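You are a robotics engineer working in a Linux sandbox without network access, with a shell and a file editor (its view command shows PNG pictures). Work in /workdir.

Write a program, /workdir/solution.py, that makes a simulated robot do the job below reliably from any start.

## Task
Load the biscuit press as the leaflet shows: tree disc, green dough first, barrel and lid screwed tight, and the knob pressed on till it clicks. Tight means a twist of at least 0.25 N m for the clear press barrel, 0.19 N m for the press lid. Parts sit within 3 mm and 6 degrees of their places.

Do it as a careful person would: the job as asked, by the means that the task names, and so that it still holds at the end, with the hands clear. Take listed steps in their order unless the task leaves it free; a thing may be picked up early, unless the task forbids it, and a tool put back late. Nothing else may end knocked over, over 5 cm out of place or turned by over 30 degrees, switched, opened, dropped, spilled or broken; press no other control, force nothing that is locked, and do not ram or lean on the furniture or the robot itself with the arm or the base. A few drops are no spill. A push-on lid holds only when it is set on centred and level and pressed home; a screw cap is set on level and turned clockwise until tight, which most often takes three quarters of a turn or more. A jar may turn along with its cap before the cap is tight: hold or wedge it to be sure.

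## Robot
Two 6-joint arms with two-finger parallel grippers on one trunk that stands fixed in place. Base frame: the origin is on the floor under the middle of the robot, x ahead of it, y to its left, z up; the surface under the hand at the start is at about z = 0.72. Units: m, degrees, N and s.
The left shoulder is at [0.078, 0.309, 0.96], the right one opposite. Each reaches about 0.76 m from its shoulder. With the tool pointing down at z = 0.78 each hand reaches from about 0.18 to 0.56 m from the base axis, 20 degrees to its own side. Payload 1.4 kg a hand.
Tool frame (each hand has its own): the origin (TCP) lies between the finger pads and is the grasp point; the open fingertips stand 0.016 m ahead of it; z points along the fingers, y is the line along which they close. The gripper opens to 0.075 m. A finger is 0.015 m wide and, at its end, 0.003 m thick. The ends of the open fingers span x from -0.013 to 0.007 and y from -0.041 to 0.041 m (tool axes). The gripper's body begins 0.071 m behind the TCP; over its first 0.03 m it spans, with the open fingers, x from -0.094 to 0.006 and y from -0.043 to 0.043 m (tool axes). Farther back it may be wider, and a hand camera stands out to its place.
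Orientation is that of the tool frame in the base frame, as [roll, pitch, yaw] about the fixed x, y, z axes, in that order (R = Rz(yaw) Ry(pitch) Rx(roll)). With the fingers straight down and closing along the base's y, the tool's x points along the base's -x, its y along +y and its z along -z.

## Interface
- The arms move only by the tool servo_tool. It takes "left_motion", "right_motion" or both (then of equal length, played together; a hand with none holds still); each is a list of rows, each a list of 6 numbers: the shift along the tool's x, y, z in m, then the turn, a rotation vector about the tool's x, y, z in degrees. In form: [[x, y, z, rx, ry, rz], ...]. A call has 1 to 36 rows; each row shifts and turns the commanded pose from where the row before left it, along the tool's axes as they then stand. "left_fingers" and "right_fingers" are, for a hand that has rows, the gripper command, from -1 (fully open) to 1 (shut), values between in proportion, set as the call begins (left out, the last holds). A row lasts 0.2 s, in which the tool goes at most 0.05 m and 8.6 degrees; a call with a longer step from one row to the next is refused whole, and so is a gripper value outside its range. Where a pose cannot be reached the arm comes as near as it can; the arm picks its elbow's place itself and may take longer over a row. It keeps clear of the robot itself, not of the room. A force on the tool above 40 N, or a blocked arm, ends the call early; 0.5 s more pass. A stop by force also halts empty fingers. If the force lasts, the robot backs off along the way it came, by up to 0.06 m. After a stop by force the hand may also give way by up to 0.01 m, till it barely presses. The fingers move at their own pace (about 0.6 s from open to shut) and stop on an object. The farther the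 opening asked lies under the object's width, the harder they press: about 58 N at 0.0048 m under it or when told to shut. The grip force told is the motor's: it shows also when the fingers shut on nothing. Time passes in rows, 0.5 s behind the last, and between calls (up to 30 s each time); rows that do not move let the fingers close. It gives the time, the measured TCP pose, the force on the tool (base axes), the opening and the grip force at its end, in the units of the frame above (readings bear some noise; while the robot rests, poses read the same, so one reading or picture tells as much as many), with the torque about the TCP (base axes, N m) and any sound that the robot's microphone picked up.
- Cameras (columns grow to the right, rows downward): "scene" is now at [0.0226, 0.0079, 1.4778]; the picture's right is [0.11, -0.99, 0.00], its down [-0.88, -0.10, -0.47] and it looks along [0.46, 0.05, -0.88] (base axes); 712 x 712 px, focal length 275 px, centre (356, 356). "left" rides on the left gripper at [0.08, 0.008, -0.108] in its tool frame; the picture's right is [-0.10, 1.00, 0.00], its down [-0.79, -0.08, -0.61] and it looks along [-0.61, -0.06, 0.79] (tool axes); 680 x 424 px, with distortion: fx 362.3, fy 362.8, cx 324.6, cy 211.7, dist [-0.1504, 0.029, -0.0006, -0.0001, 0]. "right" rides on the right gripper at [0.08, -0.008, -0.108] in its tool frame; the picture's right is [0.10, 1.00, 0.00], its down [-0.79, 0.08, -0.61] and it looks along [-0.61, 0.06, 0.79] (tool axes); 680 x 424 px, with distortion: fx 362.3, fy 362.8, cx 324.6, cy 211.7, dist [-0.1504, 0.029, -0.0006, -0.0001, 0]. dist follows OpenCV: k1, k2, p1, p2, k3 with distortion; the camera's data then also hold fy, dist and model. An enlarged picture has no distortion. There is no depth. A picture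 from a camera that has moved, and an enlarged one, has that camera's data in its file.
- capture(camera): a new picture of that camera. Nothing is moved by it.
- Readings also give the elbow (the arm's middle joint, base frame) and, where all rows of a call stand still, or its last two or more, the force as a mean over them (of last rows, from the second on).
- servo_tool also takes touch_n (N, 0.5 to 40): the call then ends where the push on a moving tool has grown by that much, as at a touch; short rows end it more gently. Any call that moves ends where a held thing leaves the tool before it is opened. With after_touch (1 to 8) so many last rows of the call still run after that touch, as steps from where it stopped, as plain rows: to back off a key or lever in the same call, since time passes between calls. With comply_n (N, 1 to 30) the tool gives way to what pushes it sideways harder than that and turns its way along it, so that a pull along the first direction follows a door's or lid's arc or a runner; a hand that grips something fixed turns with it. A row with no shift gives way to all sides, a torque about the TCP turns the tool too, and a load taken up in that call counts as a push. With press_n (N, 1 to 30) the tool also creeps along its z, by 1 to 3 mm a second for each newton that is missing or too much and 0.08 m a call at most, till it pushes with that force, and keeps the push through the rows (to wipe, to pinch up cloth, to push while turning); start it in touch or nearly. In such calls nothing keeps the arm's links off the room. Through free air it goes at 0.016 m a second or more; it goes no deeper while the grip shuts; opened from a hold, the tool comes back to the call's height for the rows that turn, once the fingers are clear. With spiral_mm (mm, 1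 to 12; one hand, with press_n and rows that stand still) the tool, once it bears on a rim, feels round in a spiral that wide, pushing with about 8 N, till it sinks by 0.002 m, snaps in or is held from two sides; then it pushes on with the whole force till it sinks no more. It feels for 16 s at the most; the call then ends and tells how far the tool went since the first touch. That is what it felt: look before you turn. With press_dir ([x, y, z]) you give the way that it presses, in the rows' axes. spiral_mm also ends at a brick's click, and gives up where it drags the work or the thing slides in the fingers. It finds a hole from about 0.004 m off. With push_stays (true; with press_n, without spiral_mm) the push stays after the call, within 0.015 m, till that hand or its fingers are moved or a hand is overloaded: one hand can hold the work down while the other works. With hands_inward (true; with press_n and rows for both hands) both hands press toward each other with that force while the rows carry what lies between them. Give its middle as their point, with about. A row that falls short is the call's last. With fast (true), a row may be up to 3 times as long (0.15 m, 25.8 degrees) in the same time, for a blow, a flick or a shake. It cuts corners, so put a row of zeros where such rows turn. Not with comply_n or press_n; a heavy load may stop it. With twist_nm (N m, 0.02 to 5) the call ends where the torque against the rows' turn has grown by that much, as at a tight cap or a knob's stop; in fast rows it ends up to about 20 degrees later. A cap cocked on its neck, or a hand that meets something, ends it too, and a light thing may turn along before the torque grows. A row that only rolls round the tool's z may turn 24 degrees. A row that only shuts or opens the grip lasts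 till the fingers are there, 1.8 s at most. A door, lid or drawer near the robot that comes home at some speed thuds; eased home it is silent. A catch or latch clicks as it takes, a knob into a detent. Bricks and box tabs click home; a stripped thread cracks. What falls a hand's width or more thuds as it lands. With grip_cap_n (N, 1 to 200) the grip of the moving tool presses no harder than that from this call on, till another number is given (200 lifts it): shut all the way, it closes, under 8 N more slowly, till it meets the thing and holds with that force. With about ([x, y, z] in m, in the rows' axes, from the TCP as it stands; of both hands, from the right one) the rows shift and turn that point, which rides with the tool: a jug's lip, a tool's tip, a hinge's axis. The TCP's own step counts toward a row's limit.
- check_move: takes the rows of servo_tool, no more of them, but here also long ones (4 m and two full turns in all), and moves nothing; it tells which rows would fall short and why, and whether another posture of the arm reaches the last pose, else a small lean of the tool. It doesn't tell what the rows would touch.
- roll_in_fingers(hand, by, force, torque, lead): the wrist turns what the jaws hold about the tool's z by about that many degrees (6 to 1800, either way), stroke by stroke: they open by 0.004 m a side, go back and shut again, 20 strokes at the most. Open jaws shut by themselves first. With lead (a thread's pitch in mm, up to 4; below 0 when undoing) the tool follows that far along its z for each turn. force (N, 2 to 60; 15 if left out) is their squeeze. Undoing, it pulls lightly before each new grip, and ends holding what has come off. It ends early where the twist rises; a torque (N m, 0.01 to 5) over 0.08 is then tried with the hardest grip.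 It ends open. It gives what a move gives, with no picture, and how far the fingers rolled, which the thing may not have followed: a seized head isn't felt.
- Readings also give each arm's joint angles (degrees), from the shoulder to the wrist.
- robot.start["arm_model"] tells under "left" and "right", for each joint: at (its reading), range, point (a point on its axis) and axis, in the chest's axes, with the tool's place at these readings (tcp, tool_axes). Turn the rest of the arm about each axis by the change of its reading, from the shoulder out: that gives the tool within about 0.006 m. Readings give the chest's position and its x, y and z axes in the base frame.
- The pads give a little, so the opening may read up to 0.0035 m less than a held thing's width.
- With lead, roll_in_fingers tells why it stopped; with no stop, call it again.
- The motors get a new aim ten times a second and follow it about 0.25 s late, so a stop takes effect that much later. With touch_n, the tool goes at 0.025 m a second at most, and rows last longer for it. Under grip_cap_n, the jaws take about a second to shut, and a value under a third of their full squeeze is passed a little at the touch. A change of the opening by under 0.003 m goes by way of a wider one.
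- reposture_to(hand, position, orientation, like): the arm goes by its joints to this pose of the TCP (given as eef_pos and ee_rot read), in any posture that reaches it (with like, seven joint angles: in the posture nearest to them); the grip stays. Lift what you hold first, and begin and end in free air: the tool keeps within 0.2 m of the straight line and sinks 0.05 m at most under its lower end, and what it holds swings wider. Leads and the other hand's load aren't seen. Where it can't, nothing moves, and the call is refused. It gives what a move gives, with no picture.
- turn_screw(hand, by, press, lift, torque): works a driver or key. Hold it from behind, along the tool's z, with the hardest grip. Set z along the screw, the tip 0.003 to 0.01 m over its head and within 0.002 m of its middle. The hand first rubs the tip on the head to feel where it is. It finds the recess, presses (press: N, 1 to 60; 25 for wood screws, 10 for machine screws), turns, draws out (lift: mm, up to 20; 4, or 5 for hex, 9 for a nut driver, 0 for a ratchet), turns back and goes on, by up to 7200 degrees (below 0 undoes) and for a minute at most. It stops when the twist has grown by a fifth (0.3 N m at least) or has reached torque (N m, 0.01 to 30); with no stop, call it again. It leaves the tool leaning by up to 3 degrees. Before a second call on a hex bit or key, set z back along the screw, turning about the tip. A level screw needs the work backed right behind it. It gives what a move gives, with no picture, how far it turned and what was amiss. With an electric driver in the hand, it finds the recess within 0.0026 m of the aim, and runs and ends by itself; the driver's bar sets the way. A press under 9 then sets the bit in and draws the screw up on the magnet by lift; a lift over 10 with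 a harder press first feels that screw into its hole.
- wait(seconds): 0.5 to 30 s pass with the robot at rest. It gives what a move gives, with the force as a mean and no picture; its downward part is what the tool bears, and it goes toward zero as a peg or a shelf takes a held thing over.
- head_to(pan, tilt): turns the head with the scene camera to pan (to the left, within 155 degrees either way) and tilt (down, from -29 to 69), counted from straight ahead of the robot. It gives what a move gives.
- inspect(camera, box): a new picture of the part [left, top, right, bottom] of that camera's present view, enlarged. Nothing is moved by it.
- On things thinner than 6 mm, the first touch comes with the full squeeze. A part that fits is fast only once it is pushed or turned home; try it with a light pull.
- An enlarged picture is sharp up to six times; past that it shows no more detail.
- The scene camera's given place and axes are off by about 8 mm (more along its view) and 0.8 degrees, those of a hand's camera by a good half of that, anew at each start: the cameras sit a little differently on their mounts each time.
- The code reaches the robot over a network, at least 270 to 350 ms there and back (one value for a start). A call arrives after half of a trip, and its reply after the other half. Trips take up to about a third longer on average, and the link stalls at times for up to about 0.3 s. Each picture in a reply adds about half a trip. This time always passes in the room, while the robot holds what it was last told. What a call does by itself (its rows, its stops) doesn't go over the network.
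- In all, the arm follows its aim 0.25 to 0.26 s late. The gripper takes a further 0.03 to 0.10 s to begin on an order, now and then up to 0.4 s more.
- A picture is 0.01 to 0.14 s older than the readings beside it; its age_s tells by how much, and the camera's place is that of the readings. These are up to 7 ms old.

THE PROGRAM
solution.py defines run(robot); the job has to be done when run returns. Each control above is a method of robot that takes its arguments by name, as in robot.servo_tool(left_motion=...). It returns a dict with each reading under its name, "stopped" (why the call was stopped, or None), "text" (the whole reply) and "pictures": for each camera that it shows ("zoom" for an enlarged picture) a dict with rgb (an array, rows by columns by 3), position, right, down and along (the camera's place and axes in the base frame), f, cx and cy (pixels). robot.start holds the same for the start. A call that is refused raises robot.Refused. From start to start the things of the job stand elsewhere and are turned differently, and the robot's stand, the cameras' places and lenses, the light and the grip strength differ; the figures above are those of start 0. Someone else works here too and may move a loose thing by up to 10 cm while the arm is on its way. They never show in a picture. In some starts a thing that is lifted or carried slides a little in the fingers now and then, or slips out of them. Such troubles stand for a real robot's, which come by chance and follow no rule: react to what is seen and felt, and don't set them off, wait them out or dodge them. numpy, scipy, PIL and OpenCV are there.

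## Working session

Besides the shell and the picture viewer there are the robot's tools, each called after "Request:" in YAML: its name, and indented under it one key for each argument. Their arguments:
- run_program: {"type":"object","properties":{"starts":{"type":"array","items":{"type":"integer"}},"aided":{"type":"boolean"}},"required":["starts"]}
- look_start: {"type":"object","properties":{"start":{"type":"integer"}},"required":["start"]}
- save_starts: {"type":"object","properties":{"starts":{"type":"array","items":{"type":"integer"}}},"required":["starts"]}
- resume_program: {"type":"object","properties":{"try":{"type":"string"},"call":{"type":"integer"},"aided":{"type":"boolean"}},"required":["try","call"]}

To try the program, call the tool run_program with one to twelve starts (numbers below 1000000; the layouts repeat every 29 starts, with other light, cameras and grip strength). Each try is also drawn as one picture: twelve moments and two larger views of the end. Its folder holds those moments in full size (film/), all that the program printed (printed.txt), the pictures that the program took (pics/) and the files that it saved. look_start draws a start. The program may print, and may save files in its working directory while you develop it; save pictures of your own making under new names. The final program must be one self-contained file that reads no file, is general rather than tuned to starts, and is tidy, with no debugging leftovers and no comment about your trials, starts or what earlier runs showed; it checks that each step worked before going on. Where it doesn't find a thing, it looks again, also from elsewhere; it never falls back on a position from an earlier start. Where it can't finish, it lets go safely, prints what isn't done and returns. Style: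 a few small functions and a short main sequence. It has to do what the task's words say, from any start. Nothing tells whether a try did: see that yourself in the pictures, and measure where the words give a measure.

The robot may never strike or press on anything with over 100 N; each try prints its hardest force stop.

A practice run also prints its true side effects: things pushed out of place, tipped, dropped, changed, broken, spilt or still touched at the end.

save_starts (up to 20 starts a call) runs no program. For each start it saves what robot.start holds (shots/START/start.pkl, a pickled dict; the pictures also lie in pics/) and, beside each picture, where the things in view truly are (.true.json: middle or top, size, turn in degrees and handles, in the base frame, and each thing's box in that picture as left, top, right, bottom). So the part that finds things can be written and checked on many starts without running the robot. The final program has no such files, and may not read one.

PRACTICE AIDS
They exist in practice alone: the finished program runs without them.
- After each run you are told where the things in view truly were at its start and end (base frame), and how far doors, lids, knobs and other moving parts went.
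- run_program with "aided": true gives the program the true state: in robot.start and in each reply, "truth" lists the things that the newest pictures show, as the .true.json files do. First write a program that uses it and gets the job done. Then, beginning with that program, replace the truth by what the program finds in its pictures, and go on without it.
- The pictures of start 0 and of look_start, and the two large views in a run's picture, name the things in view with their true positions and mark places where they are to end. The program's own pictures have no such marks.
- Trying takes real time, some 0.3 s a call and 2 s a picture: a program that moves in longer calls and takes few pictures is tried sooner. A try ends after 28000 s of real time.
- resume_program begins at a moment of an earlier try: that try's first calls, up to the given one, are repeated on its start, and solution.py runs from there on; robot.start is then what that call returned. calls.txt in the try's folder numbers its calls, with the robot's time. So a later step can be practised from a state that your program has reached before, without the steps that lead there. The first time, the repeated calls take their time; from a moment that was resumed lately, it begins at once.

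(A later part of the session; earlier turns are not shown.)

```bash
cd /workdir && cat src/4_hand.py src/5_plan.py
```

```text
# ---------------------------------------------------------------- an arm

WIDEST = 0.075
JOINT_RANGES = np.array([(-148, 173), (-88, 118), (30, 165), (-88, 88), (8, 172), (-118, 118)])
FRICTION = np.array([0.3, 0.75, 0.55, 0.4, 0.35, 0.35])  # degrees by which friction lets a joint trail its aim
STIFFNESS = np.radians([80, 80, 80, 10, 10, 10])         # N m per degree
MISREAD = np.array([0.2, 0.2, 0.2, 3.0, 3.0, 3.0])       # degrees by which a joint's reading may be off
FINGER_EDGES = [((7, 2.75, 14.5), (7, 7.5, -12)), ((7, 7.5, -12), (7.2, 14.8, -30)), ((5, 0.26, 16), (-6, 0.26, 16)),
                ((6.5, 0.8, 15.5), (6.5, 1.7, 15.5)), ((-6, 0.26, 16), (-30.5, 0.68, -15))]   # mm, y from the pad


def forward(sign, q):
    """The tool pose of the left (sign 1) or right arm; the joints' axes; the TCP's way per radian of each."""
    axes = [(0, 0, -sign), (0, 1, 0), (0, 1, 0), (0, 1, 0), (0, 0, sign), (-sign, 0, 0)]
    links = [(0.02, 0, 0), (0, 0, 0.264), (0.245, 0, 0.06), (0.074, 0, 0), (0, 0, 0), (0.1663, 0, -0.044)]
    p, R, hinges = np.array([0.06, 0.3 * sign, 0.96]), np.eye(3), []
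    for axis, link, degrees in zip(np.array(axes), links, q - [0, 0, 90, 0, 90, 0]):
        hinges.append((p, R @ axis))
        R = R @ turn(axis * degrees)
        p = p + R @ link
    places, axes = np.array(hinges).transpose(1, 0, 2)
    return (p, R @ turn([0, 90, 0])), axes, np.cross(axes, p - places)


def joints(sign, p, R):
    """The joint angles for one or many tool poses; NaN when out of reach."""
    wrist = p - R @ [0.044, 0, 0.1663] - [0.06, 0.3 * sign, 0.96]
    swivel = np.arctan2(wrist[..., 1], wrist[..., 0])
    local = Rotation.from_rotvec(-swivel[..., None] * UP) * Rotation.from_matrix(R @ turn([0, -90, 0]))
    pitch, yaw, roll = local.as_euler("YZX").T
    x, z = norm(wrist[..., :2]) - 0.02 - 0.074 * np.cos(pitch), wrist[..., 2] + 0.074 * np.sin(pitch)
    upper, lower = 0.264, np.hypot(0.245, 0.06)
    with np.errstate(invalid="ignore"):
        bend = np.arccos((x * x + z * z - upper ** 2 - lower ** 2) / (2 * upper * lower))
    shoulder = np.arctan2(x, z) - np.arctan2(lower * np.sin(bend), upper + lower * np.cos(bend))
    elbow = bend + np.arctan2(0.06, 0.245)
    return np.degrees([-sign * swivel, shoulder, elbow, pitch - shoulder - elbow + np.pi / 2,
                       sign * yaw + np.pi / 2, -sign * roll]).T


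def fit_fingers(view, width):
    """The camera's pose in the tool frame, from how it sees the fingers, and the share of their edges that fits."""
    ends = np.array(FINGER_EDGES) * MM + [0, width / 2, 0]
    start, end = np.concatenate([ends, ends * [1, -1, 1]]).transpose(1, 0, 2)
    points = np.concatenate([start + (end - start) * share for share in np.linspace(0.05, 0.95, 12)])
    normals = unit(np.cross(np.tile(end - start, (12, 1)), points - view.eye))
    contour = points, normals, np.full(len(points), OUTLINE)
    shifts = grid([0.012, 0.014, 0.024], [MM, MM, 2 * MM]) @ view.R.T
    view.eye = view.eye - shifts[agreement(view, contour, shifts, None, 2.5).argmax()]
    for reach in (7, 5, 3, 2, 2):
        shift, twist, match = snap(view, contour, view.eye, reach, (0.02, 0.2), np.zeros(3))
        view.eye, view.R = view.eye - shift, turn(-twist) @ view.R
    return (view.eye, view.R), match


class Hand:
    """An arm with its gripper and camera. Its angles are the readings plus offsets that the camera finds."""

    def __init__(self, robot, side):
        self.robot, self.side, self.sign = robot, side, 1 if side == "left" else -1
        self.reply, self.lens = robot.start, robot.capture(camera=side)["pictures"][side]
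        self.offsets, self.doubt, self.trail = np.zeros(6), np.diag(MISREAD ** 2), FRICTION
        self.aim, self.held, self.drift, self.unsure = self.angles, None, np.zeros(3), 0.03
        (p, R), (eye, axes) = self.reading, camera_pose(self.lens)
        self.mount, self.mount_match = ((eye - p) @ R, R.T @ axes), 0.0

    def read(self, name):
        return np.array(self.reply[f"{self.side}_{name}"])

    @property
    def reading(self):
        return self.read("eef_pos"), Rotation.from_euler("xyz", self.read("ee_rot"), degrees=True).as_matrix()

    @property
    def angles(self):
        return joints(self.sign, *self.reading) + self.offsets

    @property
    def pose(self):
        return self.pose_at(self.angles)

    @property
    def width(self):
        return float(self.read("gripper_width"))

    @property
    def load(self):
        return self.held.carried(self.pose)

    def pose_at(self, q):
        return forward(self.sign, q)[0]

    def leeway(self, q):
        """The degrees left to the nearest joint limit."""
        low, high = JOINT_RANGES.T + self.offsets
        return np.nan_to_num(np.minimum(q - low, high - q).min(-1), nan=-90)

    def outward(self, point):
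        return flat(point - [0.06, 0.3 * self.sign, 0])

    def line(self, start, end, step):
        return [joints(self.sign, *pose) for pose in between(start, end, step)]

    def follow(self, path, width=None):
        """Leads the aim through a list of joint angles."""
        if not np.isfinite(path).all():
            raise Trouble("a pose is out of reach")
        poses = [self.pose_at(self.aim - self.offsets)]
        for q in path:
            poses += between(poses[-1], self.pose_at(q - self.offsets), 0.048, 8.4)
        rows = [np.r_[(b[0] - a[0]) @ a[1], turn_of(a[1].T @ b[1])].round(7).tolist() for a, b in zip(poses, poses[1:])]
        fingers = {} if width is None else {self.side + "_fingers": max(1 - 2 * float(width) / WIDEST, -1.0)}
        for k in range(0, len(rows), 36):
            motion = {self.side + "_motion": rows[k:k + 36]}
            verdict = self.robot.check_move(**motion)["text"] if len(rows) > 2 else ""
            if any(float(m) > 0.015 or float(d) > 5 for m, d in re.findall(r"by ([\d.]+) m and ([\d.]+) deg", verdict)):
                raise Trouble("a pose is out of reach")
            self.reply = self.robot.servo_tool(**motion, **fingers)
            if self.reply["stopped"]:
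                self.aim = self.angles
                raise Trouble(f"the {self.side} arm was stopped")
            self.aim = joints(self.sign, *poses[:k + 37][-1]) + self.offsets
        if self.held and width is None and not self.grips(self.held.shape):
            raise Trouble(f"the {self.held.shape.name} has slipped")

    def fingers(self, width):
        self.follow([self.aim], width)

    def go(self, pose, step=0.02, lead=0.0, push=0.0):
        """Moves the aim in a line. With push, it ends so that the soft joints bear down with that many N."""
        q = joints(self.sign, *pose)
        if self.leeway(q) < -4:
            raise Trouble("a pose is out of reach")
        q = q + lead - push * forward(self.sign, q)[2][:, 2] / STIFFNESS
        self.follow(self.line(self.pose_at(self.aim), self.pose_at(q), step))

    def nudge(self, pose, step=0.008, free=True):
        """A move that leads each joint by as much as its friction makes it trail."""
        before, gap = self.angles, self.aim - self.angles
        way = np.clip((joints(self.sign, *pose) - before) / (0.7 * FRICTION), -1, 1)
        lead = gap + way * np.maximum(self.trail - np.sign(way) * gap, 0)
        self.go(pose, step, np.clip(lead, -1.3 * self.trail, 1.3 * self.trail))
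        if free:
            self.learn(np.sign(way) * ((self.angles - before) * way > 0.25))

    def learn(self, way):
        """After a free move in which the joints last turned that way: corrects what is known of aim and friction."""
        gap = np.clip(self.aim - self.angles, -2 * self.trail, 2 * self.trail)
        surplus = way * gap - abs(way) * self.trail
        self.aim = self.angles + gap - 0.25 * way * surplus
        self.trail = np.clip(self.trail + 0.1 * surplus, 0.5 * FRICTION, 2 * FRICTION)

    def settle(self, pose, within, tries, point=(0, 0, 0), step=0.008):
        """Nudges till a point of the tool frame is within so many mm (x, y, z) of where the pose puts it."""
        for _ in range(tries):
            p, R = self.pose
            if norm((pose[0] - p + (pose[1] - R) @ point) / within) < MM and norm(turn_of(R.T @ pose[1])) < 1.5:
                break
            self.nudge(pose, step)

    def zoom(self, points, margin):
        """An enlarged picture of points that are given in the tool frame."""
        v, lens = (points - self.mount[0]) @ self.mount[1], self.lens
        depth, size = np.maximum(v[:, 2:], 0.05), np.array(lens["rgb"].shape[1::-1])
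        xy = np.concatenate([(v[:, :2] + k * margin) / depth for k in (-1, 1)])
        uv = xy * (1 + lens["dist"][0] * np.minimum(norm(xy)[:, None] ** 2, 1)) * lens["f"] + [lens["cx"], lens["cy"]]
        low, high = np.clip([uv.min(0), uv.max(0)], 0, size)
        half = size / 2 * max(*((high - low) / size), 0.17)
        middle = np.clip((low + high) / 2, half, size - half)
        box = [int(x) for x in (*(middle - half), *(middle + half))]
        return self.robot.inspect(camera=self.side, box=box)["pictures"]["zoom"]

    def look(self, bodies, margin):
        (p, R), camera = self.pose, chain(self.pose, self.mount)
        points = np.concatenate([body.contour(camera[0], 8 * MM)[0] for body in bodies])
        return View(self.zoom((points - p) @ R, margin), camera, (p, R, self.width))

    def calibrate(self):
        """Finds where the camera truly sits, unless that is known already."""
        if self.mount_match < 0.8:
            view = View(self.zoom(np.zeros((1, 3)), 0.042), self.mount)
            self.mount, self.mount_match = max(fit_fingers(view, self.width), (self.mount, self.mount_match),
                                               key=lambda fitted: fitted[1])

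    def own(self, body):
        """A body that the head has seen, where this hand expects it."""
        return body._replace(base=body.base + self.drift)

    def level(self, seen, blur):
        """Learns the offsets from an upright body whose tilt was measured to `blur` degrees; returns it as now seen."""
        pose, axes, _ = forward(self.sign, self.angles)
        H, P = axes[:, :2].T, self.doubt + np.diag((0.08 * MISREAD) ** 2)
        tilt, weight = turn_of(swing(seen.axis, UP))[:2], np.linalg.inv(H @ P @ H.T + np.eye(2) * blur ** 2)
        gain = P @ H.T @ weight * (seen.match > 0.55) / max(tilt @ weight @ tilt / 16, 1)
        self.offsets, self.aim, self.doubt = self.offsets + gain @ tilt, self.aim + gain @ tilt, P - gain @ H @ P
        return seen.seen_from(pose).carried(self.pose)

    def compare(self, seen, known):
        """Learns the drift from a body that hand and head have both seen, unless it has been moved in between."""
        change, limit = seen.base - self.own(known).base, 0.028 + self.unsure
        if norm(change) > limit:
            self.drift = self.drift + unit(change) * 0.008
            raise Trouble(f"the {seen.shape.name} is not where it was")
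        self.drift, self.unsure = self.drift + change, 0.0

    def grips(self, shape):
        return abs(self.width + 2 * MM - FITS[shape].width) < 4 * MM


# ---------------------------------------------------------------- planning

PAD = np.array([0.001, 0.0, 0.012])   # the point between the pads through which a gripped part's axis runs
#                      fingertips' height on the part, its width there, its seat in the press, its height as it enters
Fit = namedtuple("Fit", "tips width seat mouth")
ROBOT = np.array([(-10, 0, 0.86, 10.16), (0.06, 0.3, 1, 0.05), (0.06, -0.3, 1, 0.05)])   # its base as posts
INLAND = 0.36   # from this x on, what falls stays well on the table
THREADS = {BARREL: 0.0045, LID: 0.0045}
LEANS = {BARREL: 15, PLUNGER: 30}
FITS = {shape: Fit(*np.array(mm) * MM) for shape, mm in {
    FOOT: (13, 57, 0, 0), DISC: (-4, 47, 13.5, 25.8), BARREL: (74, 48, 16.7, 25.8), GREEN_ROLL: (20, 37, 16, 114.3),
    CREAM_ROLL: (20, 37, 50, 114.3), PLUNGER: (48, 12, 84, 114.3), LID: (3.5, 56, 105.2, 177.6),
    KNOB: (8, 38, 165.5, 177.6)}.items()}


def opening(shape):
    return min(FITS[shape].width + 0.03, WIDEST)


def hand_hull(width):
    """Balls (x, y, z, radius) in the tool frame that stand for the fingers, gripper, wrist and camera."""
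    levels = [(16, -6, 2.5, 0), (3, -16, 4, 1), (-10, -27, 6, 2), (-35, -46, 14, 4), (-64, -70, 26, 6)]
    fingers = [(x, side * (width / MM / 2 + y), z, r) for z, back, y, r in levels
               for x in np.linspace(back, 7, 3) for side in (-1, 1)]
    boxes = [((-44, 0, -85), (45, 45, 12), 10), ((-44, 0, -150), (12, 12, 35), 24), ((88, 0, -120), (9, 16, 9), 19),
             ((35, 0, -135), (25, 1, 1), 15)]
    balls = [np.c_[grid(half, half) + middle, np.full(27, r)] for middle, half, r in boxes]
    return np.concatenate([fingers, *balls]) * MM


def balls_of(body):
    heights = np.linspace(0, body.shape.height, 2 + int(body.shape.height / 0.025))
    return np.array([(*body.at(z), body.shape.radius_at(z)) for z in heights])


def posts_of(body):
    """Upright cylinders (x, y, top, radius) that cover a body."""
    posts = balls_of(body)
    posts[:, 2] += posts[:, 3] * norm(flat(body.axis))
    posts[:-1, 2] = np.maximum(posts[:-1, 2], posts[1:, 2])
    return posts


def clearance(p, R, hull, posts):
    """For each tool pose: how far the hull stays from the posts, and how far above the table."""
    points = p[:, None] + hull[:, :3] @ R.transpose(0, 2, 1)
    beside = np.hypot(points[..., :1] - posts[:, 0], points[..., 1:2] - posts[:, 1]) - posts[:, 3]
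    apart = np.maximum(beside, points[..., 2:] - posts[:, 2]).min(2, initial=1.0)
    return (apart - hull[:, 3]).min(1), (points[..., 2] - hull[:, 3]).min(1) - TABLE


def gripped(shape, lean):
    """A part in the tool frame, gripped with the tool leaning against its axis."""
    axis = UP @ facing(0, lean)
    corner = 0.0065 * abs(axis[0]) + 0.004 * abs(axis[2])
    return Body(shape, PAD - axis * (FITS[shape].tips + corner if abs(lean) < 90 else shape.height - 0.003 - corner), axis)


def pose_for(held, place, R):
    """The tool pose nearest to orientation R that brings a held part to a place."""
    R = swing(R @ held.axis, place.axis) @ R
    return place.base - R @ held.base, R


def lookout(hand, p, R, sight):
    """Draws tool positions back till the camera has the point `sight` well in its picture."""
    eye, along = p + R @ hand.mount[0], R @ hand.mount[1][:, 2]
    ahead, steepest = unit(flat(along)), np.minimum(np.arcsin(-along[..., 2]) + np.radians(21), 1.5)
    short = (eye - sight)[..., 2] / np.tan(steepest) - ((sight - eye) * ahead).sum(-1)
    return p - ahead * np.clip(short, 0, 0.16)[..., None]


def approach(hand, held, place, rise, sight, posts, aside=0.0):
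    """The best side from which to come down on a place: its score, and the pose from which to look first.

    A part in the hand would hide the sight, so that pose may lie aside."""
    R = turn(np.arange(0, 360, 10)[:, None] * place.axis) @ swing(held.axis, place.axis)
    p = place.base - R @ held.base
    first = lookout(hand, p + UP * (rise + 0.015 + (0 if aside else 2.5 * hand.unsure)), R, sight) + R[..., 1] * aside
    stops = [p, p + UP * rise / 2, p + UP * rise, (p + UP * rise + first) / 2, first]
    q = np.array([joints(hand.sign, stop + hand.drift, R) for stop in stops])
    score, free, bent = np.full(len(R), -np.inf), hand.leeway(q).min(0), q[..., 2].min(0)
    ok, hull = (free > 2) & (bent > 40), hand_hull(opening(held.shape))
    if ok.any():
        apart, above = np.min([clearance(stop[ok], R[ok], hull, posts) for stop in stops], 0)
        for stop in stops[3:] if aside else []:
            apart = np.minimum(apart, clearance(stop[ok], R[ok], balls_of(held), posts)[0])
        room = np.minimum(apart, 6 * above) / MM
        ease = np.minimum(free, 20) + np.minimum(bent, 60) - abs(q[0, :, 5]) / 10 - abs(q[0, :, 4] - 90) / 5
        ease -= 400 * np.maximum(INLAND - first[:, 0], 0) if aside else 0
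        score[ok] = np.where(room < 6, room - 30, np.minimum(room, 12) + (np.minimum(room, 30) + ease[ok]) / 4)
    return score.max(), (first[score.argmax()] + hand.drift, R[score.argmax()])


def delivery(hand, held, place, posts):
    """The approach for a part that is held."""
    return max((approach(hand, held, place, 0.015, np.r_[place.base[:2], TABLE], posts, aside) for aside in (-0.06, 0.06)),
               key=lambda option: option[0])


def raised(hand, pose, height):
    """Joint angles for the pose lifted to at least that height, and drawn in or out as far as the reach asks."""
    p = np.r_[pose[0][:2], max(pose[0][2], height)]
    q = joints(hand.sign, p - np.outer(sorted(np.arange(-0.1, 0.3, 0.01), key=abs), unit(hand.outward(p))), pose[1])
    return q[np.minimum(hand.leeway(q), 1).argmax()]


def travel(hand, pose, posts, width=None):
    """Goes up, across and down to a pose, as low as the things on the table allow."""
    hull, ways = np.concatenate([hand_hull(WIDEST)] + ([balls_of(hand.held)] if hand.held else [])), []
    tall = posts[:, 2] > TABLE + 0.25
    for height in np.arange(TABLE + 0.05, TABLE + 0.37, 0.02):
        ends = np.array([raised(hand, hand.pose, height), raised(hand, pose, height)])
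        if hand.leeway(ends).min() > -2:
            across = np.linspace(*ends, 2 + int(np.ptp(ends, axis=0).max() / (4 if hand.held else 5)))
            p, R = map(np.array, zip(*[hand.pose_at(q) for q in across]))
            room = min(np.min(clearance(p - hand.drift, R, hull, posts[~tall])), 0.03)
            ways.append((room + min(clearance(p - hand.drift, R, hull, posts[tall])[0].min(), 0.005), across))
    if not ways:
        raise Trouble("no way leads there")
    across = max(ways, key=lambda way: way[0])[1]
    hand.follow([*hand.line(hand.pose, hand.pose_at(across[0]), 0.025), *across], width)
    hand.learn(np.sign(across[-1] - across[0]) * (abs(across[-1] - across[0]) > 2))
    hand.settle(pose, (8, 8, 8), 1, step=0.02)
```

```bash
cd /workdir && cat src/6_bench.py
```

```text
# ---------------------------------------------------------------- the table

CELLS = np.mgrid[18:75:8, -64:65:8, :1].reshape(3, -1).T * 0.01 + UP * TABLE
PLAN = (np.mgrid[10:100, -70:71, :1] * 0.01).reshape(3, 90, 141).transpose(1, 2, 0) + UP * TABLE   # a point per cm
TILTS = {BARREL: [90], GREEN_ROLL: [22, 90], CREAM_ROLL: [22, 90], PLUNGER: [100], LID: [180, 90], KNOB: [75, 180]}


def panorama(robot, pan):
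    """An enlarged view of the table from the head."""
    robot.head_to(pan=pan, tilt=60)
    lens = robot.start["pictures"]["scene"]
    side, middle, top = int(0.8 * lens["f"]), int(lens["cx"]), int(lens["cy"] - 0.42 * lens["f"])
    left, right = (robot.inspect(camera="scene", box=[x, top, x + side, top + side])["pictures"]["zoom"]
                   for x in (middle - side, middle))
    exposure = np.median((left["rgb"][:, -4:].mean(1) + 1) / (right["rgb"][:, :4].mean(1) + 1), 0)
    return View({**left, "rgb": np.hstack([left["rgb"], right["rgb"] * exposure])}, camera_pose(left))


def resting(shape, axis=UP, floor=0.0):
    """The part with that axis, resting on a floor with its middle over the origin."""
    r, z = shape.section.T
    drop = ((shape.height / 2 - z) * axis[2] + r * norm(flat(axis))).max()
    return Body(shape, UP * (floor + drop) - axis * shape.height / 2, axis)


def stances(shape):
    """The ways in which a part may rest, in groups, the likeliest first."""
    yield [resting(shape, floor=0.02 if shape in (DISC, STAR, HEART) else 0)]
    for tilt in TILTS.get(shape, []):
        count = int(np.ceil(150 * shape.height * np.sin(np.radians(tilt)) + 6 * (tilt < 170)))
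        yield [resting(shape, turn(UP * 360 * k / count) @ turn([0, tilt, 0]) @ UP) for k in range(count)]


def convincing(view, body):
    """Whether enough of a body is seen. Less shows of the clear barrel, and the press must show its red foot."""
    if isinstance(body.shape, Stack):
        red = search(view, body._replace(shape=FOOT), grid([3 * MM, 3 * MM, 0], [MM, MM, 1]), 1.5 * MM).match
        return red > 0.06 and body.match > (0.43 if len(body.shape.rings) else 0.57)
    return body.match > (0.47 if body.shape is BARREL else 0.66)


def spot(view, models, cells, taken):
    """The part resting like one of the models somewhere in the cells, clear of the bodies that are taken."""
    for body in scan(view, models, cells):
        axis = body.axis if angle(body.axis, UP) > 12 else UP
        middle = view.toward(body.middle, TABLE + models[0].middle[2])
        apart = all(norm(flat(middle - other.middle)) > 0.03 for other in taken)
        if apart and norm(middle - body.middle) < 0.05 and convincing(view, body):
            return body._replace(base=middle - axis * body.shape.height / 2, axis=axis)


class Bench:
    """The robot, where the loose parts are, and which parts are in the press."""

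    def __init__(self, robot):
        self.robot, self.hands = robot, [Hand(robot, side) for side in ("left", "right")]
        self.parts, self.loaded, self.needed, self.fixed, self.room = {}, {FOOT: 0.0}, FOOT, ROBOT, None

    def stack(self, *more):
        """The loaded parts, and more as they would sit if just put in."""
        return Stack(list({**{shape: FITS[shape].seat + THREADS.get(shape, 0) for shape in more}, **self.loaded}.items()))

    @property
    def press(self):
        return self.parts[FOOT]._replace(shape=self.stack())

    @property
    def holder(self):
        return next((hand for hand in self.hands if hand.held), None)

    def by_reach(self, shape):
        return sorted(self.hands, key=lambda hand: norm(hand.outward(self.parts[shape].base)))

    def bodies(self, *without):
        return [body._replace(shape=self.stack(self.needed)) if shape is FOOT else body
                for shape, body in self.parts.items() if shape not in without]

    def posts(self, *without):
        return np.concatenate([self.fixed] + [posts_of(body) for body in self.bodies(*without)])

    def park(self, hand):
        """Takes a hand out of the head's view; what it holds stays low and above the table."""
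        pose = np.array([0.31, 0.51 * hand.sign, 0.97]), facing(40 * hand.sign, 10)
        if hand.held and not hand.grips(hand.held.shape):
            hand.held = None
        if hand.held:
            p = np.array([0.4, 0.38 * hand.sign, TABLE + 0.14 + FITS[hand.held.shape].tips])
            pose = hand.pose_at(raised(hand, (p, swing(hand.outward(hand.pose[0]), hand.outward(p)) @ hand.pose[1]), 0))
        elif hand.read("grasp_force") > 5:
            hand.fingers(hand.width + 0.015)
        if norm(hand.pose[0] - pose[0]) > 0.04:
            travel(hand, pose, self.posts(), None if hand.held else WIDEST)
        if hand.width > WIDEST - 2 * MM:
            hand.calibrate()

    def views(self):
        """Views of the table: from the head, then from each hand."""
        for pan in (0, 30, -30):
            yield panorama(self.robot, pan)
        for hand in self.hands:
            for x, y, yaw in () if hand.held else ((0.3, 0.2, -10), (0.45, 0.35, -70)):
                pose = np.array([x, y * hand.sign, 0.98]), facing(yaw * hand.sign)
                travel(hand, hand.pose_at(raised(hand, pose, 0)), self.posts())
                eye, R = chain(hand.pose, hand.mount)
                view = View(hand.zoom(np.zeros((1, 3)), 0.2), (eye - hand.drift, R))
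                self.park(hand)
                yield view

    def note(self, view, shape):
        """Finds a part in the view, first where it was; tells whether it did."""
        groups = list(stances(shape))
        if shape is FOOT:
            groups = [[Body(stack, np.zeros(3))] for stack in (self.stack(), self.stack(self.needed))]
        tries = [(models, CELLS) for models in groups]
        if shape in self.parts:
            old = self.parts[shape]
            tries.insert(0, (groups[0] if old.axis[2] > 0.98 else [resting(shape, old.axis)], [flat(old.middle) + UP * TABLE]))
        taken = [body for body in self.parts.values() if body.match]
        body = next(filter(None, (spot(view, models, cells, taken) for models, cells in tries)), None)
        if body:
            self.parts[shape] = body._replace(shape=shape)
        return body is not None

    def chart(self, view):
        """Maps the room on the table. Red that is no part is on the leaflet, which the hands must keep clear of."""
        uv, known = view.pixels(PLAN), False
        for *point, radius in np.concatenate([balls_of(body) for body in self.bodies()]):
            known |= norm(uv - view.pixels(point)) * view.pitch(point) < 1.3 * radius + 0.01
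        bare = known | (sample(cv2.erode(view.bare(), np.ones((9, 9))), uv) > 0.5)
        self.room = cv2.distanceTransform(np.uint8(bare), cv2.DIST_L2, 5) * 0.01
        red = view.coloured(REDDISH) * (view.rgb[..., 0] > 0.6 * np.median(view.rgb))
        red = ~known & (sample(cv2.blur(red, (9, 9)), uv) > 0.3)
        front = PLAN[red & (red.cumsum(0) == 1)]
        self.fixed = np.concatenate([ROBOT, np.c_[front + UP * 0.27, np.full(len(front), 0.02)]])

    def survey(self, needed):
        """Takes the hands out of the way and finds the loose things, looking on till the foot and the needed one are seen."""
        self.needed = needed
        for hand in self.hands:
            self.park(hand)
        self.parts = {shape: body._replace(match=0.0) for shape, body in self.parts.items()}
        gone = list(self.loaded)[1:] + [hand.held.shape for hand in self.hands if hand.held]
        missing, first = [shape for shape in (*FITS, STAR, HEART) if shape not in gone], None
        for view in self.views():
            missing, first = [shape for shape in missing if not self.note(view, shape)], first or view
            if FOOT not in missing and needed not in missing:
                break
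        if FOOT in missing:
            raise Trouble("the press foot is not found")
        if needed in missing:
            self.parts.pop(needed, None)
        self.chart(first)

    def merit(self, shape, hand):
        """For each point of the plan, how well a part would stand there: with room around it, and handy to reach."""
        hands = self.hands if shape is FOOT or norm(hand.outward(self.press.base)) > 0.47 else [hand]
        posts, x, y = self.posts(shape), PLAN[..., 0], abs(PLAN[..., 1])
        room = (norm(PLAN[..., None, :2] - posts[:, :2]) - posts[:, 3]).min(2)
        far = abs(np.array([norm(hand.outward(PLAN)) for hand in hands]) - 0.35)
        score = np.minimum(room, 0.08) + np.minimum(room, 0.13) / 3 + 9 * np.minimum(self.room, shape.radius + 0.025)
        effort = np.maximum(far.max(0), 0.04) / 3 + np.maximum(far.min(0), 0.06) * 2 + y / 50 + np.maximum(y, 0.4)
        return score - effort + 2 * np.minimum(x, 0.32) + 0.4 * np.minimum(x, INLAND + 0.02)

    def free_spot(self, shape, hand):
        return PLAN.reshape(-1, 3)[self.merit(shape, hand).argmax()]

    def handy(self):
        """Whether the press stands about as well as it can."""
        merit = self.merit(FOOT, None).ravel()
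        return merit[norm(PLAN - self.press.base).argmin()] > merit.max() - 0.025
```

```bash
cd /workdir && cat src/7_job.py
```

```text
# ---------------------------------------------------------------- picking up and setting down

Grip = namedtuple("Grip", "score hand held pose")


def find(view, guess, spread, others=()):
    body = seek(view, guess, spread, others)
    if body.match < 0.42:
        raise Trouble(f"the {body.shape.name} is not seen where it should be")
    return body


def rise(part):
    """How far above its grip the fingers are clear of a part."""
    upright = part.shape.height - FITS[part.shape].tips + 0.018
    return upright if part.axis[2] > 0.8 else part.shape.radius + 0.025


def leans(goal):
    if goal.axis[2] < 0.5:
        return -140, -135, 135, 140
    return range(0, LEANS.get(goal.shape, 45) + 1, 5) if goal.base[2] > TABLE + 0.015 else range(-65, 66, 5)


def best_grip(bench, hands, goals):
    """The hand, grip and first viewpoint that suit both the part's place and one of its goals."""
    part, options = bench.parts[goals[0].shape], []
    on_press = norm(flat(goals[0].base - bench.press.base)) < MM
    posts, around = bench.posts(part.shape), bench.posts(part.shape, FOOT if on_press else None)
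    for hand in hands:
        for lean in leans(goals[0]):
            held = gripped(part.shape, lean)
            pick, pose = approach(hand, held, part, rise(part), part.base, posts)
            put = max(delivery(hand, held, goal, around)[0] for goal in goals) if pick > -np.inf else pick
            options.append(Grip(min(pick, put) + (pick + put) / 4 - min(abs(lean - 15), 60) / 8, hand, held, pose))
    return max(options, key=lambda grip: grip.score)


def check_load(hand, view, others=()):
    """Measures anew how the part sits in the fingers."""
    hand.held = find(view, hand.load, 0.02, others).seen_from(hand.pose)


def come_to_part(bench, grip):
    """Goes to where the hand sees the part, and returns the part as that hand sees it."""
    hand, known = grip.hand, bench.parts[grip.held.shape]
    travel(hand, grip.pose, bench.posts(), opening(known.shape))
    spread = 0.03 + hand.unsure
    part = find(hand.look([hand.own(known)], spread), hand.own(known), spread)
    if angle(part.axis, UP) < 10:
        part = hand.level(part, 1.0)
    hand.compare(part, known)
    bench.parts[known.shape] = known._replace(axis=part.axis)
    return part


def fetch(bench, grip, goals):
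    """Picks a part up."""
    shape, hand, part = grip.held.shape, grip.hand, come_to_part(bench, grip)
    grip = best_grip(bench, [hand], goals)
    if grip.score < 0:
        raise Trouble(f"there is no room to grip the {shape.name}")
    p, R = pose_for(grip.held, part, grip.pose[1])
    travel(hand, (p + UP * rise(part), R), bench.posts(shape))
    part = find(hand.look([part], 0.012), part, 0.02)
    p, R = pose_for(grip.held, part, R)
    hand.settle((p + UP * rise(part), R), (6, 6, 20), 2, PAD)
    hand.settle((p, R), (2.5, 2.5, 1.5), 6, PAD)
    hand.fingers(0)
    if not hand.grips(shape):
        raise Trouble(f"the fingers missed the {shape.name}")
    part = part.seen_from(hand.pose)
    hand.held = Body(shape, part.base * [1, 0, 1], unit(part.axis * [1, 0, 1]))
    del bench.parts[shape]


def let_go(hand):
    hand.go(hand.pose)
    hand.fingers(WIDEST)
    if hand.grips(hand.held.shape):
        hand.fingers(0)
        raise Trouble("the fingers have no room to open")
    hand.held = None


def stands(bench, hand, shape, over):
    """Goals on a free spot: upright or, for a part that is being turned over, on its side."""
    axes = turn(np.arange(0, 360, 30)[:, None] * UP)[..., 0] if over else [UP]
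    place = bench.free_spot(shape, hand), np.eye(3)
    return [resting(shape, axis).carried(place) for axis in axes]


def set_down(bench, hand):
    """Sets the part that a hand holds on a free spot."""
    goals = stands(bench, hand, hand.held.shape, hand.held.axis[2] > -0.3)
    _, (_, R), goal = max(((*delivery(hand, hand.held, goal, bench.posts()), goal) for goal in goals), key=lambda o: o[0])
    p, R = pose_for(hand.held, hand.own(goal), R)
    travel(hand, (p + UP * 0.025, R), bench.posts())
    check_load(hand, hand.look([hand.load], 0.01))
    p, R = pose_for(hand.held, hand.own(goal), R)
    hand.nudge((p - UP * 0.005, R), free=False)
    let_go(hand)
    bench.parts[goal.shape] = goal


def move(bench, shape):
    """Stands the part on a free spot; if it cannot be gripped, first what stands in its way. Tells which it was."""
    place = bench.parts[shape].base
    loose = [body for body in bench.parts.values() if body.shape in FITS and body.shape not in (shape, FOOT, DISC)]
    for other in [shape] + [body.shape for body in sorted(loose, key=lambda b: norm(b.base - place) - b.shape.height)]:
        goals = {hand: stands(bench, hand, other, bench.parts[other].axis[2] < -0.5) for hand in bench.hands}
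        grip = max((best_grip(bench, [hand], goals[hand]) for hand in bench.hands), key=lambda grip: grip.score)
        if grip.score > 0:
            fetch(bench, grip, goals[grip.hand])
            set_down(bench, grip.hand)
            return other
    raise Trouble(f"there is no room to grip the {shape.name}")


# ---------------------------------------------------------------- at the press

RIMS = {DISC: [], BARREL: [(25.8, 1.3, 4)], GREEN_ROLL: [(114.3, 1.6, 6)], CREAM_ROLL: [(114.3, 1.6, 6)],
        PLUNGER: [(114.3, 0.9, 8)], LID: [(169, 1.6, 6), (155, 1.0, 8), (114.3, 1.0, 4)], KNOB: [(177.6, 1.1, 4)]}
TIGHT = 0.38


def on_axis(press, shape, height):
    return Body(shape, press.at(height), press.axis)


def offset(part, press):
    """How far a part's underside is from the press's axis, and how high up the press."""
    height = (part.base - press.base) @ press.axis
    return norm(part.base - press.at(height)), height


def come_to_press(bench, hand, pose):
    """Goes to a pose from which the hand sees the whole press, and returns the press as that hand sees it."""
    travel(hand, pose, bench.posts())
    press, load = hand.own(bench.press), [hand.load] if hand.held else []
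    view = hand.look([press, *load], 0.02 + hand.unsure)
    if hand.held:
        check_load(hand, view)
    foot = seek(view, press._replace(shape=FOOT), 0.035 + hand.unsure, load)
    press = hand.level(find(view, foot._replace(shape=press.shape), 0.02, load), 0.5)
    hand.compare(press, bench.press)
    return press


def sight(hand, press):
    """Measures the held part and the press in one picture; returns the press."""
    view = hand.look([press, hand.load], 0.008)
    check_load(hand, view, [press])
    return find(view, press, 0.02, [hand.load])


def hover(hand, press, R, height, play):
    """Holds the part at that height and no farther than play from the axis."""
    for _ in range(8):
        pose = pose_for(hand.held, on_axis(press, hand.held.shape, height), R)
        hand.settle(pose, (0.8 * play / MM, 0.8 * play / MM, 2.5), 8, hand.held.base)
        press = sight(hand, press)
        if offset(hand.load, press)[0] < play:
            break
    return press


def pass_rim(hand, press, R, rim, play, depth):
    """Lowers the part past a rim by depth, and tries again whenever it lands on the rim."""
    for _ in range(10):
        press = hover(hand, press, R, rim + 0.004, play)
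        hand.nudge(pose_for(hand.held, on_axis(press, hand.held.shape, rim - depth - 0.003), R), 0.004, free=False)
        press = sight(hand, press)
        if offset(hand.load, press)[1] < rim - depth / 2:
            return press
        hand.nudge((hand.pose[0] + UP * 0.006, hand.pose[1]))
        press = sight(hand, press)
    raise Trouble(f"the {hand.held.shape.name} does not go in")


def click(hand):
    p, R = hand.pose
    for push in (10, 20, 30):
        hand.go((p - UP * 0.008, R), 0.01, push=push)
        if "snap" in hand.reply["text"] or "click" in hand.reply["text"]:
            return
    raise Trouble("the knob does not click")


def put_in(bench, hand):
    shape = hand.held.shape
    pose = delivery(hand, hand.held, on_axis(bench.press, shape, FITS[shape].mouth), bench.posts(FOOT))[1]
    press, R = come_to_press(bench, hand, pose), pose[1]
    hand.nudge(pose_for(hand.held, on_axis(press, shape, FITS[shape].mouth + 0.018), R), 0.015)
    press = sight(hand, press)
    for rim in RIMS[shape]:
        press = pass_rim(hand, press, R, *np.array(rim) * MM)
    if shape is DISC:
        tips = (hand_hull(0)[:6, :3] - hand.held.base) @ hand.held.axis
        press = hover(hand, press, R, FITS[DISC].mouth + 0.005 - tips.min(), MM)
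    if shape is PLUNGER:
        hand.nudge(pose_for(hand.held, on_axis(press, shape, FITS[shape].seat + 0.002), R), free=False)
    if shape is KNOB:
        click(hand)
    let_go(hand)
    try:
        return check_seat(bench, hand, press, shape)
    except Trouble:
        return look_down(bench, hand, shape)


def dough_in(view, roll):
    """The share of a roll's top that looks yellower than the table does through the empty barrel."""
    points = roll.at(roll.shape.height) + grid([0.011, 0.011, 0], [MM, MM, 1])
    red, green, blue = sample(view.rgb, view.pixels(points)[None])[0].T
    return np.mean((green > 1.08 * blue) & ((green > red) == (roll.shape is GREEN_ROLL)))


def check_seat(bench, hand, press, shape):
    """Measures how a part sits in the press, and books it in if it sits right; returns the press and the part."""
    press = press._replace(shape=Stack([part for part in bench.loaded.items() if part[0] is not shape]))
    low, high = FITS[shape].seat, FITS[shape].seat + THREADS.get(shape, 0)
    view = hand.look([press, on_axis(press, shape, high)], 0.01)
    press = find(view, press, 0.02, [on_axis(press, shape, low)])
    part = on_axis(press, shape, (low + high) / 2)
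    part = part._replace(match=dough_in(view, part)) if shape in ROLLS else seek(view, part, 0.012, [press])
    aside, height = offset(part, press)
    if part.match < 0.4 or aside > 2.5 * MM or angle(part.axis, press.axis) > 5 or not low - 0.003 < height < high + 0.003:
        raise Trouble(f"the {shape.name} is not seen in its place")
    bench.loaded[shape] = height
    return press, part


def look_down(bench, hand, shape):
    """Goes straight above the place of a part and checks it from there; returns the press and the part."""
    R, above = facing(heading(hand.outward(bench.press.base)) + 90), max(FITS[shape].seat, FITS[shape].mouth - 0.07) + 0.07
    pose = pose_for(gripped(shape, 0), on_axis(hand.own(bench.press), shape, above), R)
    return check_seat(bench, hand, come_to_press(bench, hand, pose), shape)


def stroke(hand, push, twists):
    """Grips and turns up to half a turn clockwise, bearing down; notes the twists that show the thread tight."""
    hand.fingers(0)
    p, R = hand.pose
    for degrees in range(0, 181, 30):
        pose = p, turn(-degrees * UP) @ R
        hand.go(pose, 0.015, push=push)
        if degrees and hand.read("wrist_torque")[2] > TIGHT:
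            twists.append(hand.read("wrist_torque")[2])
            if len(twists) > 1:
                break
    hand.go(pose, 0.015)


def tighten(bench, shape):
    """Screws the part down from above, bearing on it so that the foot stands still till the thread is tight."""
    hand, held, twists = bench.by_reach(FOOT)[0], gripped(shape, 0), []
    (press, part), R = look_down(bench, hand, shape), hand.pose[1]
    for _ in range(8):
        hand.nudge(pose_for(held, on_axis(press, shape, bench.loaded[shape] + 0.002), R), 0.015)
        press, part = check_seat(bench, hand, press, shape)
        if len(twists) > 1 and bench.loaded[shape] < FITS[shape].seat + MM:
            return True
        hand.settle(pose_for(held, part._replace(axis=press.axis), R), (2, 2, 2), 5)
        start = hand.pose
        stroke(hand, 30 if shape is BARREL else 26, twists)
        press = press._replace(base=np.r_[press.seen_from(start).carried(hand.pose).base[:2], press.base[2]])
        hand.held = held
        let_go(hand)
        hand.go((start[0], turn(-90 * UP) @ start[1]))
    raise Trouble(f"the {shape.name} does not get tight")


# ---------------------------------------------------------------- the job

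def set_out(bench, shape):
    if bench.holder:
        moved = bench.holder.held.shape
        set_down(bench, bench.holder)
        return moved is shape
    return bench.handy() or move(bench, shape) is shape


def load(bench, shape):
    goal, hand = on_axis(bench.press, shape, FITS[shape].mouth), bench.holder
    if hand and (hand.held.shape is not shape or delivery(hand, hand.held, goal, bench.posts(FOOT))[0] < 0
                 or angle(hand.held.axis, -UP) > LEANS.get(shape, 45) + 12):
        return set_down(bench, hand)
    if not hand and shape not in bench.parts:
        return look_down(bench, bench.by_reach(FOOT)[0], shape)
    if not hand:
        grip = best_grip(bench, bench.hands, [goal])
        if grip.score < 0:
            move(bench, shape)
            return False
        fetch(bench, grip, [goal])
    return put_in(bench, bench.holder)


def persist(bench, step, shape):
    """Looks at the table and works on a step till it is done; tells whether it got done."""
    for _ in range(10):
        try:
            bench.survey(shape)
            if step(bench, shape):
                return True
        except (Trouble, bench.robot.Refused) as trouble:
            print(f"{step.__name__} {shape.name}: {trouble}")
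    return False


def withdraw(bench):
    """Sets down whatever is still held and takes the hands clear."""
    for hand in bench.hands:
        for action in [set_down] * bool(hand.held) + [Bench.park]:
            try:
                action(bench, hand)
            except (Trouble, bench.robot.Refused) as trouble:
                print(f"withdraw: {trouble}")


def run(robot):
    bench = Bench(robot)
    steps = [(set_out, FOOT), (load, DISC), (load, BARREL), (tighten, BARREL), (load, GREEN_ROLL), (load, CREAM_ROLL),
             (load, PLUNGER), (load, LID), (tighten, LID), (load, KNOB)]
    while steps and persist(bench, *steps[0]):
        del steps[0]
    withdraw(bench)
    print("not done: " + ", ".join(f"{step.__name__} {shape.name}" for step, shape in steps) if steps else "done")
```

```bash
cd /workdir && cat dev/dbg0.py dev/dbg1.py && cat dev/ed.py && cat sm.sh lg2.sh && cat dev/sm.py && ls runs | tail -20
```

```text
import re,builtins,pickle,os
np.set_printoptions(precision=4,suppress=True,linewidth=200)
def log(*a):
    with open('log.txt','a') as f: builtins.print(re.sub(r'(?<=\S) +',' ',' '.join(map(str,a))).replace('[ ','[').replace(' ]',']'),file=f)
SH=dict(foot=FOOT,tree=DISC,star=STAR,heart=HEART,barrel=BARREL,green=GREEN_ROLL,cream=CREAM_ROLL,lid=LID,knob=KNOB,plunger=PLUNGER)
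GAP=True
def mm(v): return np.round(np.array(v)*1e3,1)
def rp(L,h): return np.array(L[h+'_eef_pos']),Rotation.from_euler('xyz',L[h+'_ee_rot'],degrees=True).as_matrix()
class Spy:
    def __init__(s,r): s.r=r; s.Refused=r.Refused; s.start=r.start; 'scene' in r.start['pictures'] or r.start['pictures'].update(r.capture(camera='scene')['pictures']); s.truth={}; s.note(r.start,True); s.last=r.start; s.aim={h:rp(r.start,h) for h in ('left','right')}
    def note(s,rep,quiet=False):
        o=''
        for t in rep.get('truth') or []:
            n=[k for k,v in SH.items() if t['name'].endswith(v.name)]; n=n[0] if n else t['name']
            key=(t['centre'],t.get('yaw'),t.get('tilt'))
            if n in s.truth and s.truth[n]!=key: o+=f" |{n} {[round(x*1e3) for x in key[0]]} y{key[1]} t{key[2]}"
            s.truth[n]=key
        return o
    def true(s,shape):
        n=[k for k,v in SH.items() if v is shape][0]
        return Body(shape,np.array(s.truth[n][0])-UP*shape.height/2)
    def __getattr__(s,name):
        def call(**kw):
            L=getattr(s.r,name)(**kw); n=s.r._n-1; s.n=n; o=s.note(L)
            h=kw.get('hand') or ('left' if 'left_motion' in kw else 'right' if 'right_motion' in kw else None)
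            if name=='check_move':
                if 'short' in L['text'] or n<12: log(f'#{n}',L['text'][:200])
            elif h:
                s.last=L
                for row in kw.get(h+'_motion',[]): s.aim[h]=chain(s.aim[h],(np.array(row[:3]),turn(row[3:])))
                sg=1 if h=='left' else -1; gap=f"gap{mm(s.aim[h][0]-L[h+'_eef_pos'])}{(joints(sg,*s.aim[h])-joints(sg,*rp(L,h))).round(1)}" if GAP else ''
                pickle.dump((n,h,s.aim[h],{k:v for k,v in L.items() if k not in('pictures','text')}),open('replies.pkl','ab'))
                extra=[l for l in L['text'].split('\n') if l and not l.startswith(('left_','right_','left joints','right joints','chest','head pan','time_s'))]
                opt={k:v for k,v in kw.items() if not k.endswith('_motion') and k!='hand'}
                log(f"#{n} t{L['time_s']} {h[0]} {mm(L[h+'_eef_pos'])} {gap} F{np.round(L[h+'_force']).astype(int)} T{L[h+'_wrist_torque']} w{mm(L[h+'_gripper_width'])} g{L[h+'_grasp_force']:.0f}",name if name!='servo_tool' else '',opt or '',*extra,o)
            elif o: log(f'#{n}',name,o)
            return L
        return call
def draw(view,bodies,scale=1):
    im=np.clip(view.rgb,0,255).astype(np.uint8)[...,::-1].copy()
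    if scale!=1: im=cv2.resize(im,None,fx=scale,fy=scale,interpolation=cv2.INTER_CUBIC)
    for b in bodies:
        P,N,K=b.contour(view.eye,max(7*view.pitch(b.middle)/scale,MM)); ok=view.shows(P,[o for o in bodies if o is not b])
        for (u,v),k,o in zip((view.pixels(P)+.5)*scale-.5,K,ok):
            if o: cv2.circle(im,(int(u*16),int(v*16)),12,[(255,255,0),(0,255,255),(255,0,0)][k],-1,cv2.LINE_AA,4)
    return im
def sb(b): return f"{b.shape.name.replace('press ','')} {mm(b.base)} a{turn_of(swing(UP,b.axis))[:2].round(1)} m{b.match:.2f}"
def pk(b): return ([k for k,v in SH.items() if v is b.shape][0],b.base,b.axis,b.match)
def dump(n,view,**kw):
    pickle.dump(dict(png=cv2.imencode('.png',np.clip(view.rgb,0,255).astype(np.uint8))[1],f=view.f,centre=view.centre,pose=(view.eye,view.R),jaws=view.jaws,**kw),open(f'v{n:03}.pkl','wb'))

# ---- debugging wrappers
GAP=False
def _wrap(name,show):
    f=globals()[name]
    def g(*a,**k):
        r=f(*a,**k); show(r,*a,**k); return r
    g.__name__=name; globals()[name]=g
def _enter(name,txt=lambda *a,**k:''):
    f=globals()[name]
    def g(*a,**k):
        log('==',name,txt(*a,**k))
        return f(*a,**k)
    g.__name__=name; globals()[name]=g
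def print(*a): log('!!',*a); builtins.print(*a)
def pk(b): return ([k for k,v in SH.items() if v is b.shape][0] if not isinstance(b.shape,Stack) else [(pk(Body(s,0))[0],z) for s,z in b.shape.parts],b.base,b.axis,b.match)
def _rec(r,view,guess,others,args):
    log(f'   see@{SPY.n}',sb(r),'d',mm(r.base-guess.base))
    view.rec=getattr(view,'rec',[])+[dict(guess=pk(guess),found=pk(r),others=[pk(o) for o in others],args=args)]
    dump(SPY.n,view,rec=view.rec)
_wrap('seek',lambda r,view,guess,spread,others=():_rec(r,view,guess,others,spread))
def _rel(part,press):
    b=part.seen_from((press.base,swing(UP,press.axis))); return f'{mm(b.base)} tilt {angle(b.axis,UP):.1f}'
_wrap('sight',lambda r,hand,*a:log('   OFF',_rel(hand.load,r)))
_wrap('check_seat',lambda r,*a:log('   SEAT',_rel(r[1],r[0]),round(r[1].match,2)))
_wrap('dough_in',lambda r,*a:log('   DOUGH',round(r,2)))
_wrap('best_grip',lambda r,*a:log('   GRIP',r.hand.side[0],round(angle(r.held.axis,-UP)),f's{r.score:.0f}'))
_wrap('stroke',lambda r,hand,push,felt:log('   FELT',np.round(np.array(felt)*100).astype(int)) if felt else 0)
_enter('fetch',lambda b,g,goal,*a:goal[0].shape.name); _enter('tighten'); _enter('set_down')
_enter('put_in'); _enter('pass_rim',lambda h,p,R,*a:mm(a))
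_chart=Bench.chart
def chart(self,view):
    _chart(self,view); o=''
    for s,b in self.parts.items():
        n=pk(b)[0]; e=b.middle-SPY.true(s).middle if n in SPY.truth else np.zeros(3)
        o+=f' {n}{b.match*100:.0f}'+(f'!!{mm(e)}' if norm(e)>.04 else '')
    log(f'   survey@{SPY.n}',o); dump(SPY.n,view,rec=[dict(found=pk(b)) for b in self.parts.values()])
Bench.chart=chart
_cmp=Hand.compare
def compare(self,seen,known):
    log('   drift',mm(self.drift),'->',mm(seen.base-known.base),'offs',self.offsets.round(1)); _cmp(self,seen,known)
Hand.compare=compare
_sv=Bench.survey
def survey(self,n):
    import time
    if time.time()-T0>LIMIT: raise Trouble('out of time')
    _sv(self,n)
Bench.survey=survey
import time; T0=time.time(); LIMIT=2700
_run=run
def run(robot):
    global SPY
    import time; SPY=Spy(robot); t0=time.time(); _run(SPY); log('real',round(time.time()-t0),'cpu',round(time.process_time()))
def sub(f,*pairs):
    s=open(f).read()
    for a,b in zip(pairs[::2],pairs[1::2]):
        assert s.count(a)==1,(f,a,s.count(a)); s=s.replace(a,b)
    open(f,'w').write(s)
def cut(f,a,b,new):
    s=open(f).read(); i=s.index(a); j=s.index(b,i) if b else len(s); open(f,'w').write(s[:i]+new+s[j:])
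for d in runs/$1*; do echo $d; grep -E "^==|GRIP|OFF|SEAT|FELT|!!|^real" $d/log.txt | tr '\n' ';' | sed 's/  */ /g; s/== fetch/\n==/g; s/OFF //g; s/ tilt / t/g; s/== pass_rim \[\([0-9]*\)[^]]*\]/RIM\1/g; s/== put_in ;//g; s/press //g; s/ dough roll//g'; echo; done
# lg2.sh RUN from to : log lines between call numbers
awk -v a=$2 -v b=$3 '{ if (match($0,/^#[0-9]+/)) n=substr($0,2,RLENGTH-1)+0; if (n>=a && n<=b) print }' runs/$1/log.txt | sed "s/ T\[[^]]*\]//; s/{'[a-z_]*': \(-\?[0-9.]\{3\}\)[0-9]*}/f\1/; s/^ *//; s/ dough roll//; s/ t[0-9]*\.[0-9] / /" | cut -c1-${4:-170}
import re,sys,glob
# compact summary of a batch
for d in sorted(glob.glob('/workdir/runs/'+sys.argv[1]+'*'),key=lambda d:int(d.split('start')[1])):
    o=[];n=0;last=''
    def flush():
        global n
        if n: o.append(f'x{n}'); n=0
    for l in open(d+'/log.txt'):
        l=l.strip().replace('press ','').replace(' dough roll','').replace('plunger knob','knob').replace(' disc','')
        m=re.match(r'#(\d+)',l); last=m[1] if m else last
        if l.startswith('OFF'): n+=1
        elif l.startswith('== fetch'): flush(); o.append('| '+l.split()[2][:3])
        elif l.startswith('== put_in'): o.append(grip)
        elif l.startswith('GRIP'): grip=''.join(l.split()[1:3])
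        elif l.startswith('== set_down'): flush(); o.append(grip+'down')
        elif l.startswith('== tighten'): flush(); o.append('| T')
        elif l.startswith('SEAT'): flush(); v=re.findall(r'-?[\d.]+',l); o.append(f'z{v[2]}'+(f'({v[0]},{v[1]},t{v[3]},m{v[4]})' if max(abs(float(v[0])),abs(float(v[1])))>1.2 or float(v[3])>2 or float(v[4])<.55 else ''))
        elif l.startswith('FELT'): o.append(l[5:])
        elif l.startswith('!!'): flush(); t=f'\n   !!@{last} '+l.split(':',1)[-1].strip()[:70]; o.append(t) if t.split(' ',4)[-1]!=(o[-1].split(' ',4)[-1] if o else '') else 0
        elif l.startswith('survey') and '!!' in l: o.append(' '.join(re.findall(r'\w+!!\[.*?\]',l)))
        elif l.startswith('real'): o.append(l)
        elif m and re.search('stopped|short',l): o.append(f'<{last}:'+re.search('(stopped|short).{0,70}',l)[0]+'>')
    print(d.split('/')[-1],' '.join(o)[:int(sys.argv[2]) if len(sys.argv)>2 else 1100])
030_start39
030_start40
030_start44
030_start45
030_start47
031_start0
031_start15
031_start2
031_start4
032_start0
033_start1
033_start2
033_start3
033_start4
034_start1
034_start2
034_start3
034_start4
034_start5
034_start6
```

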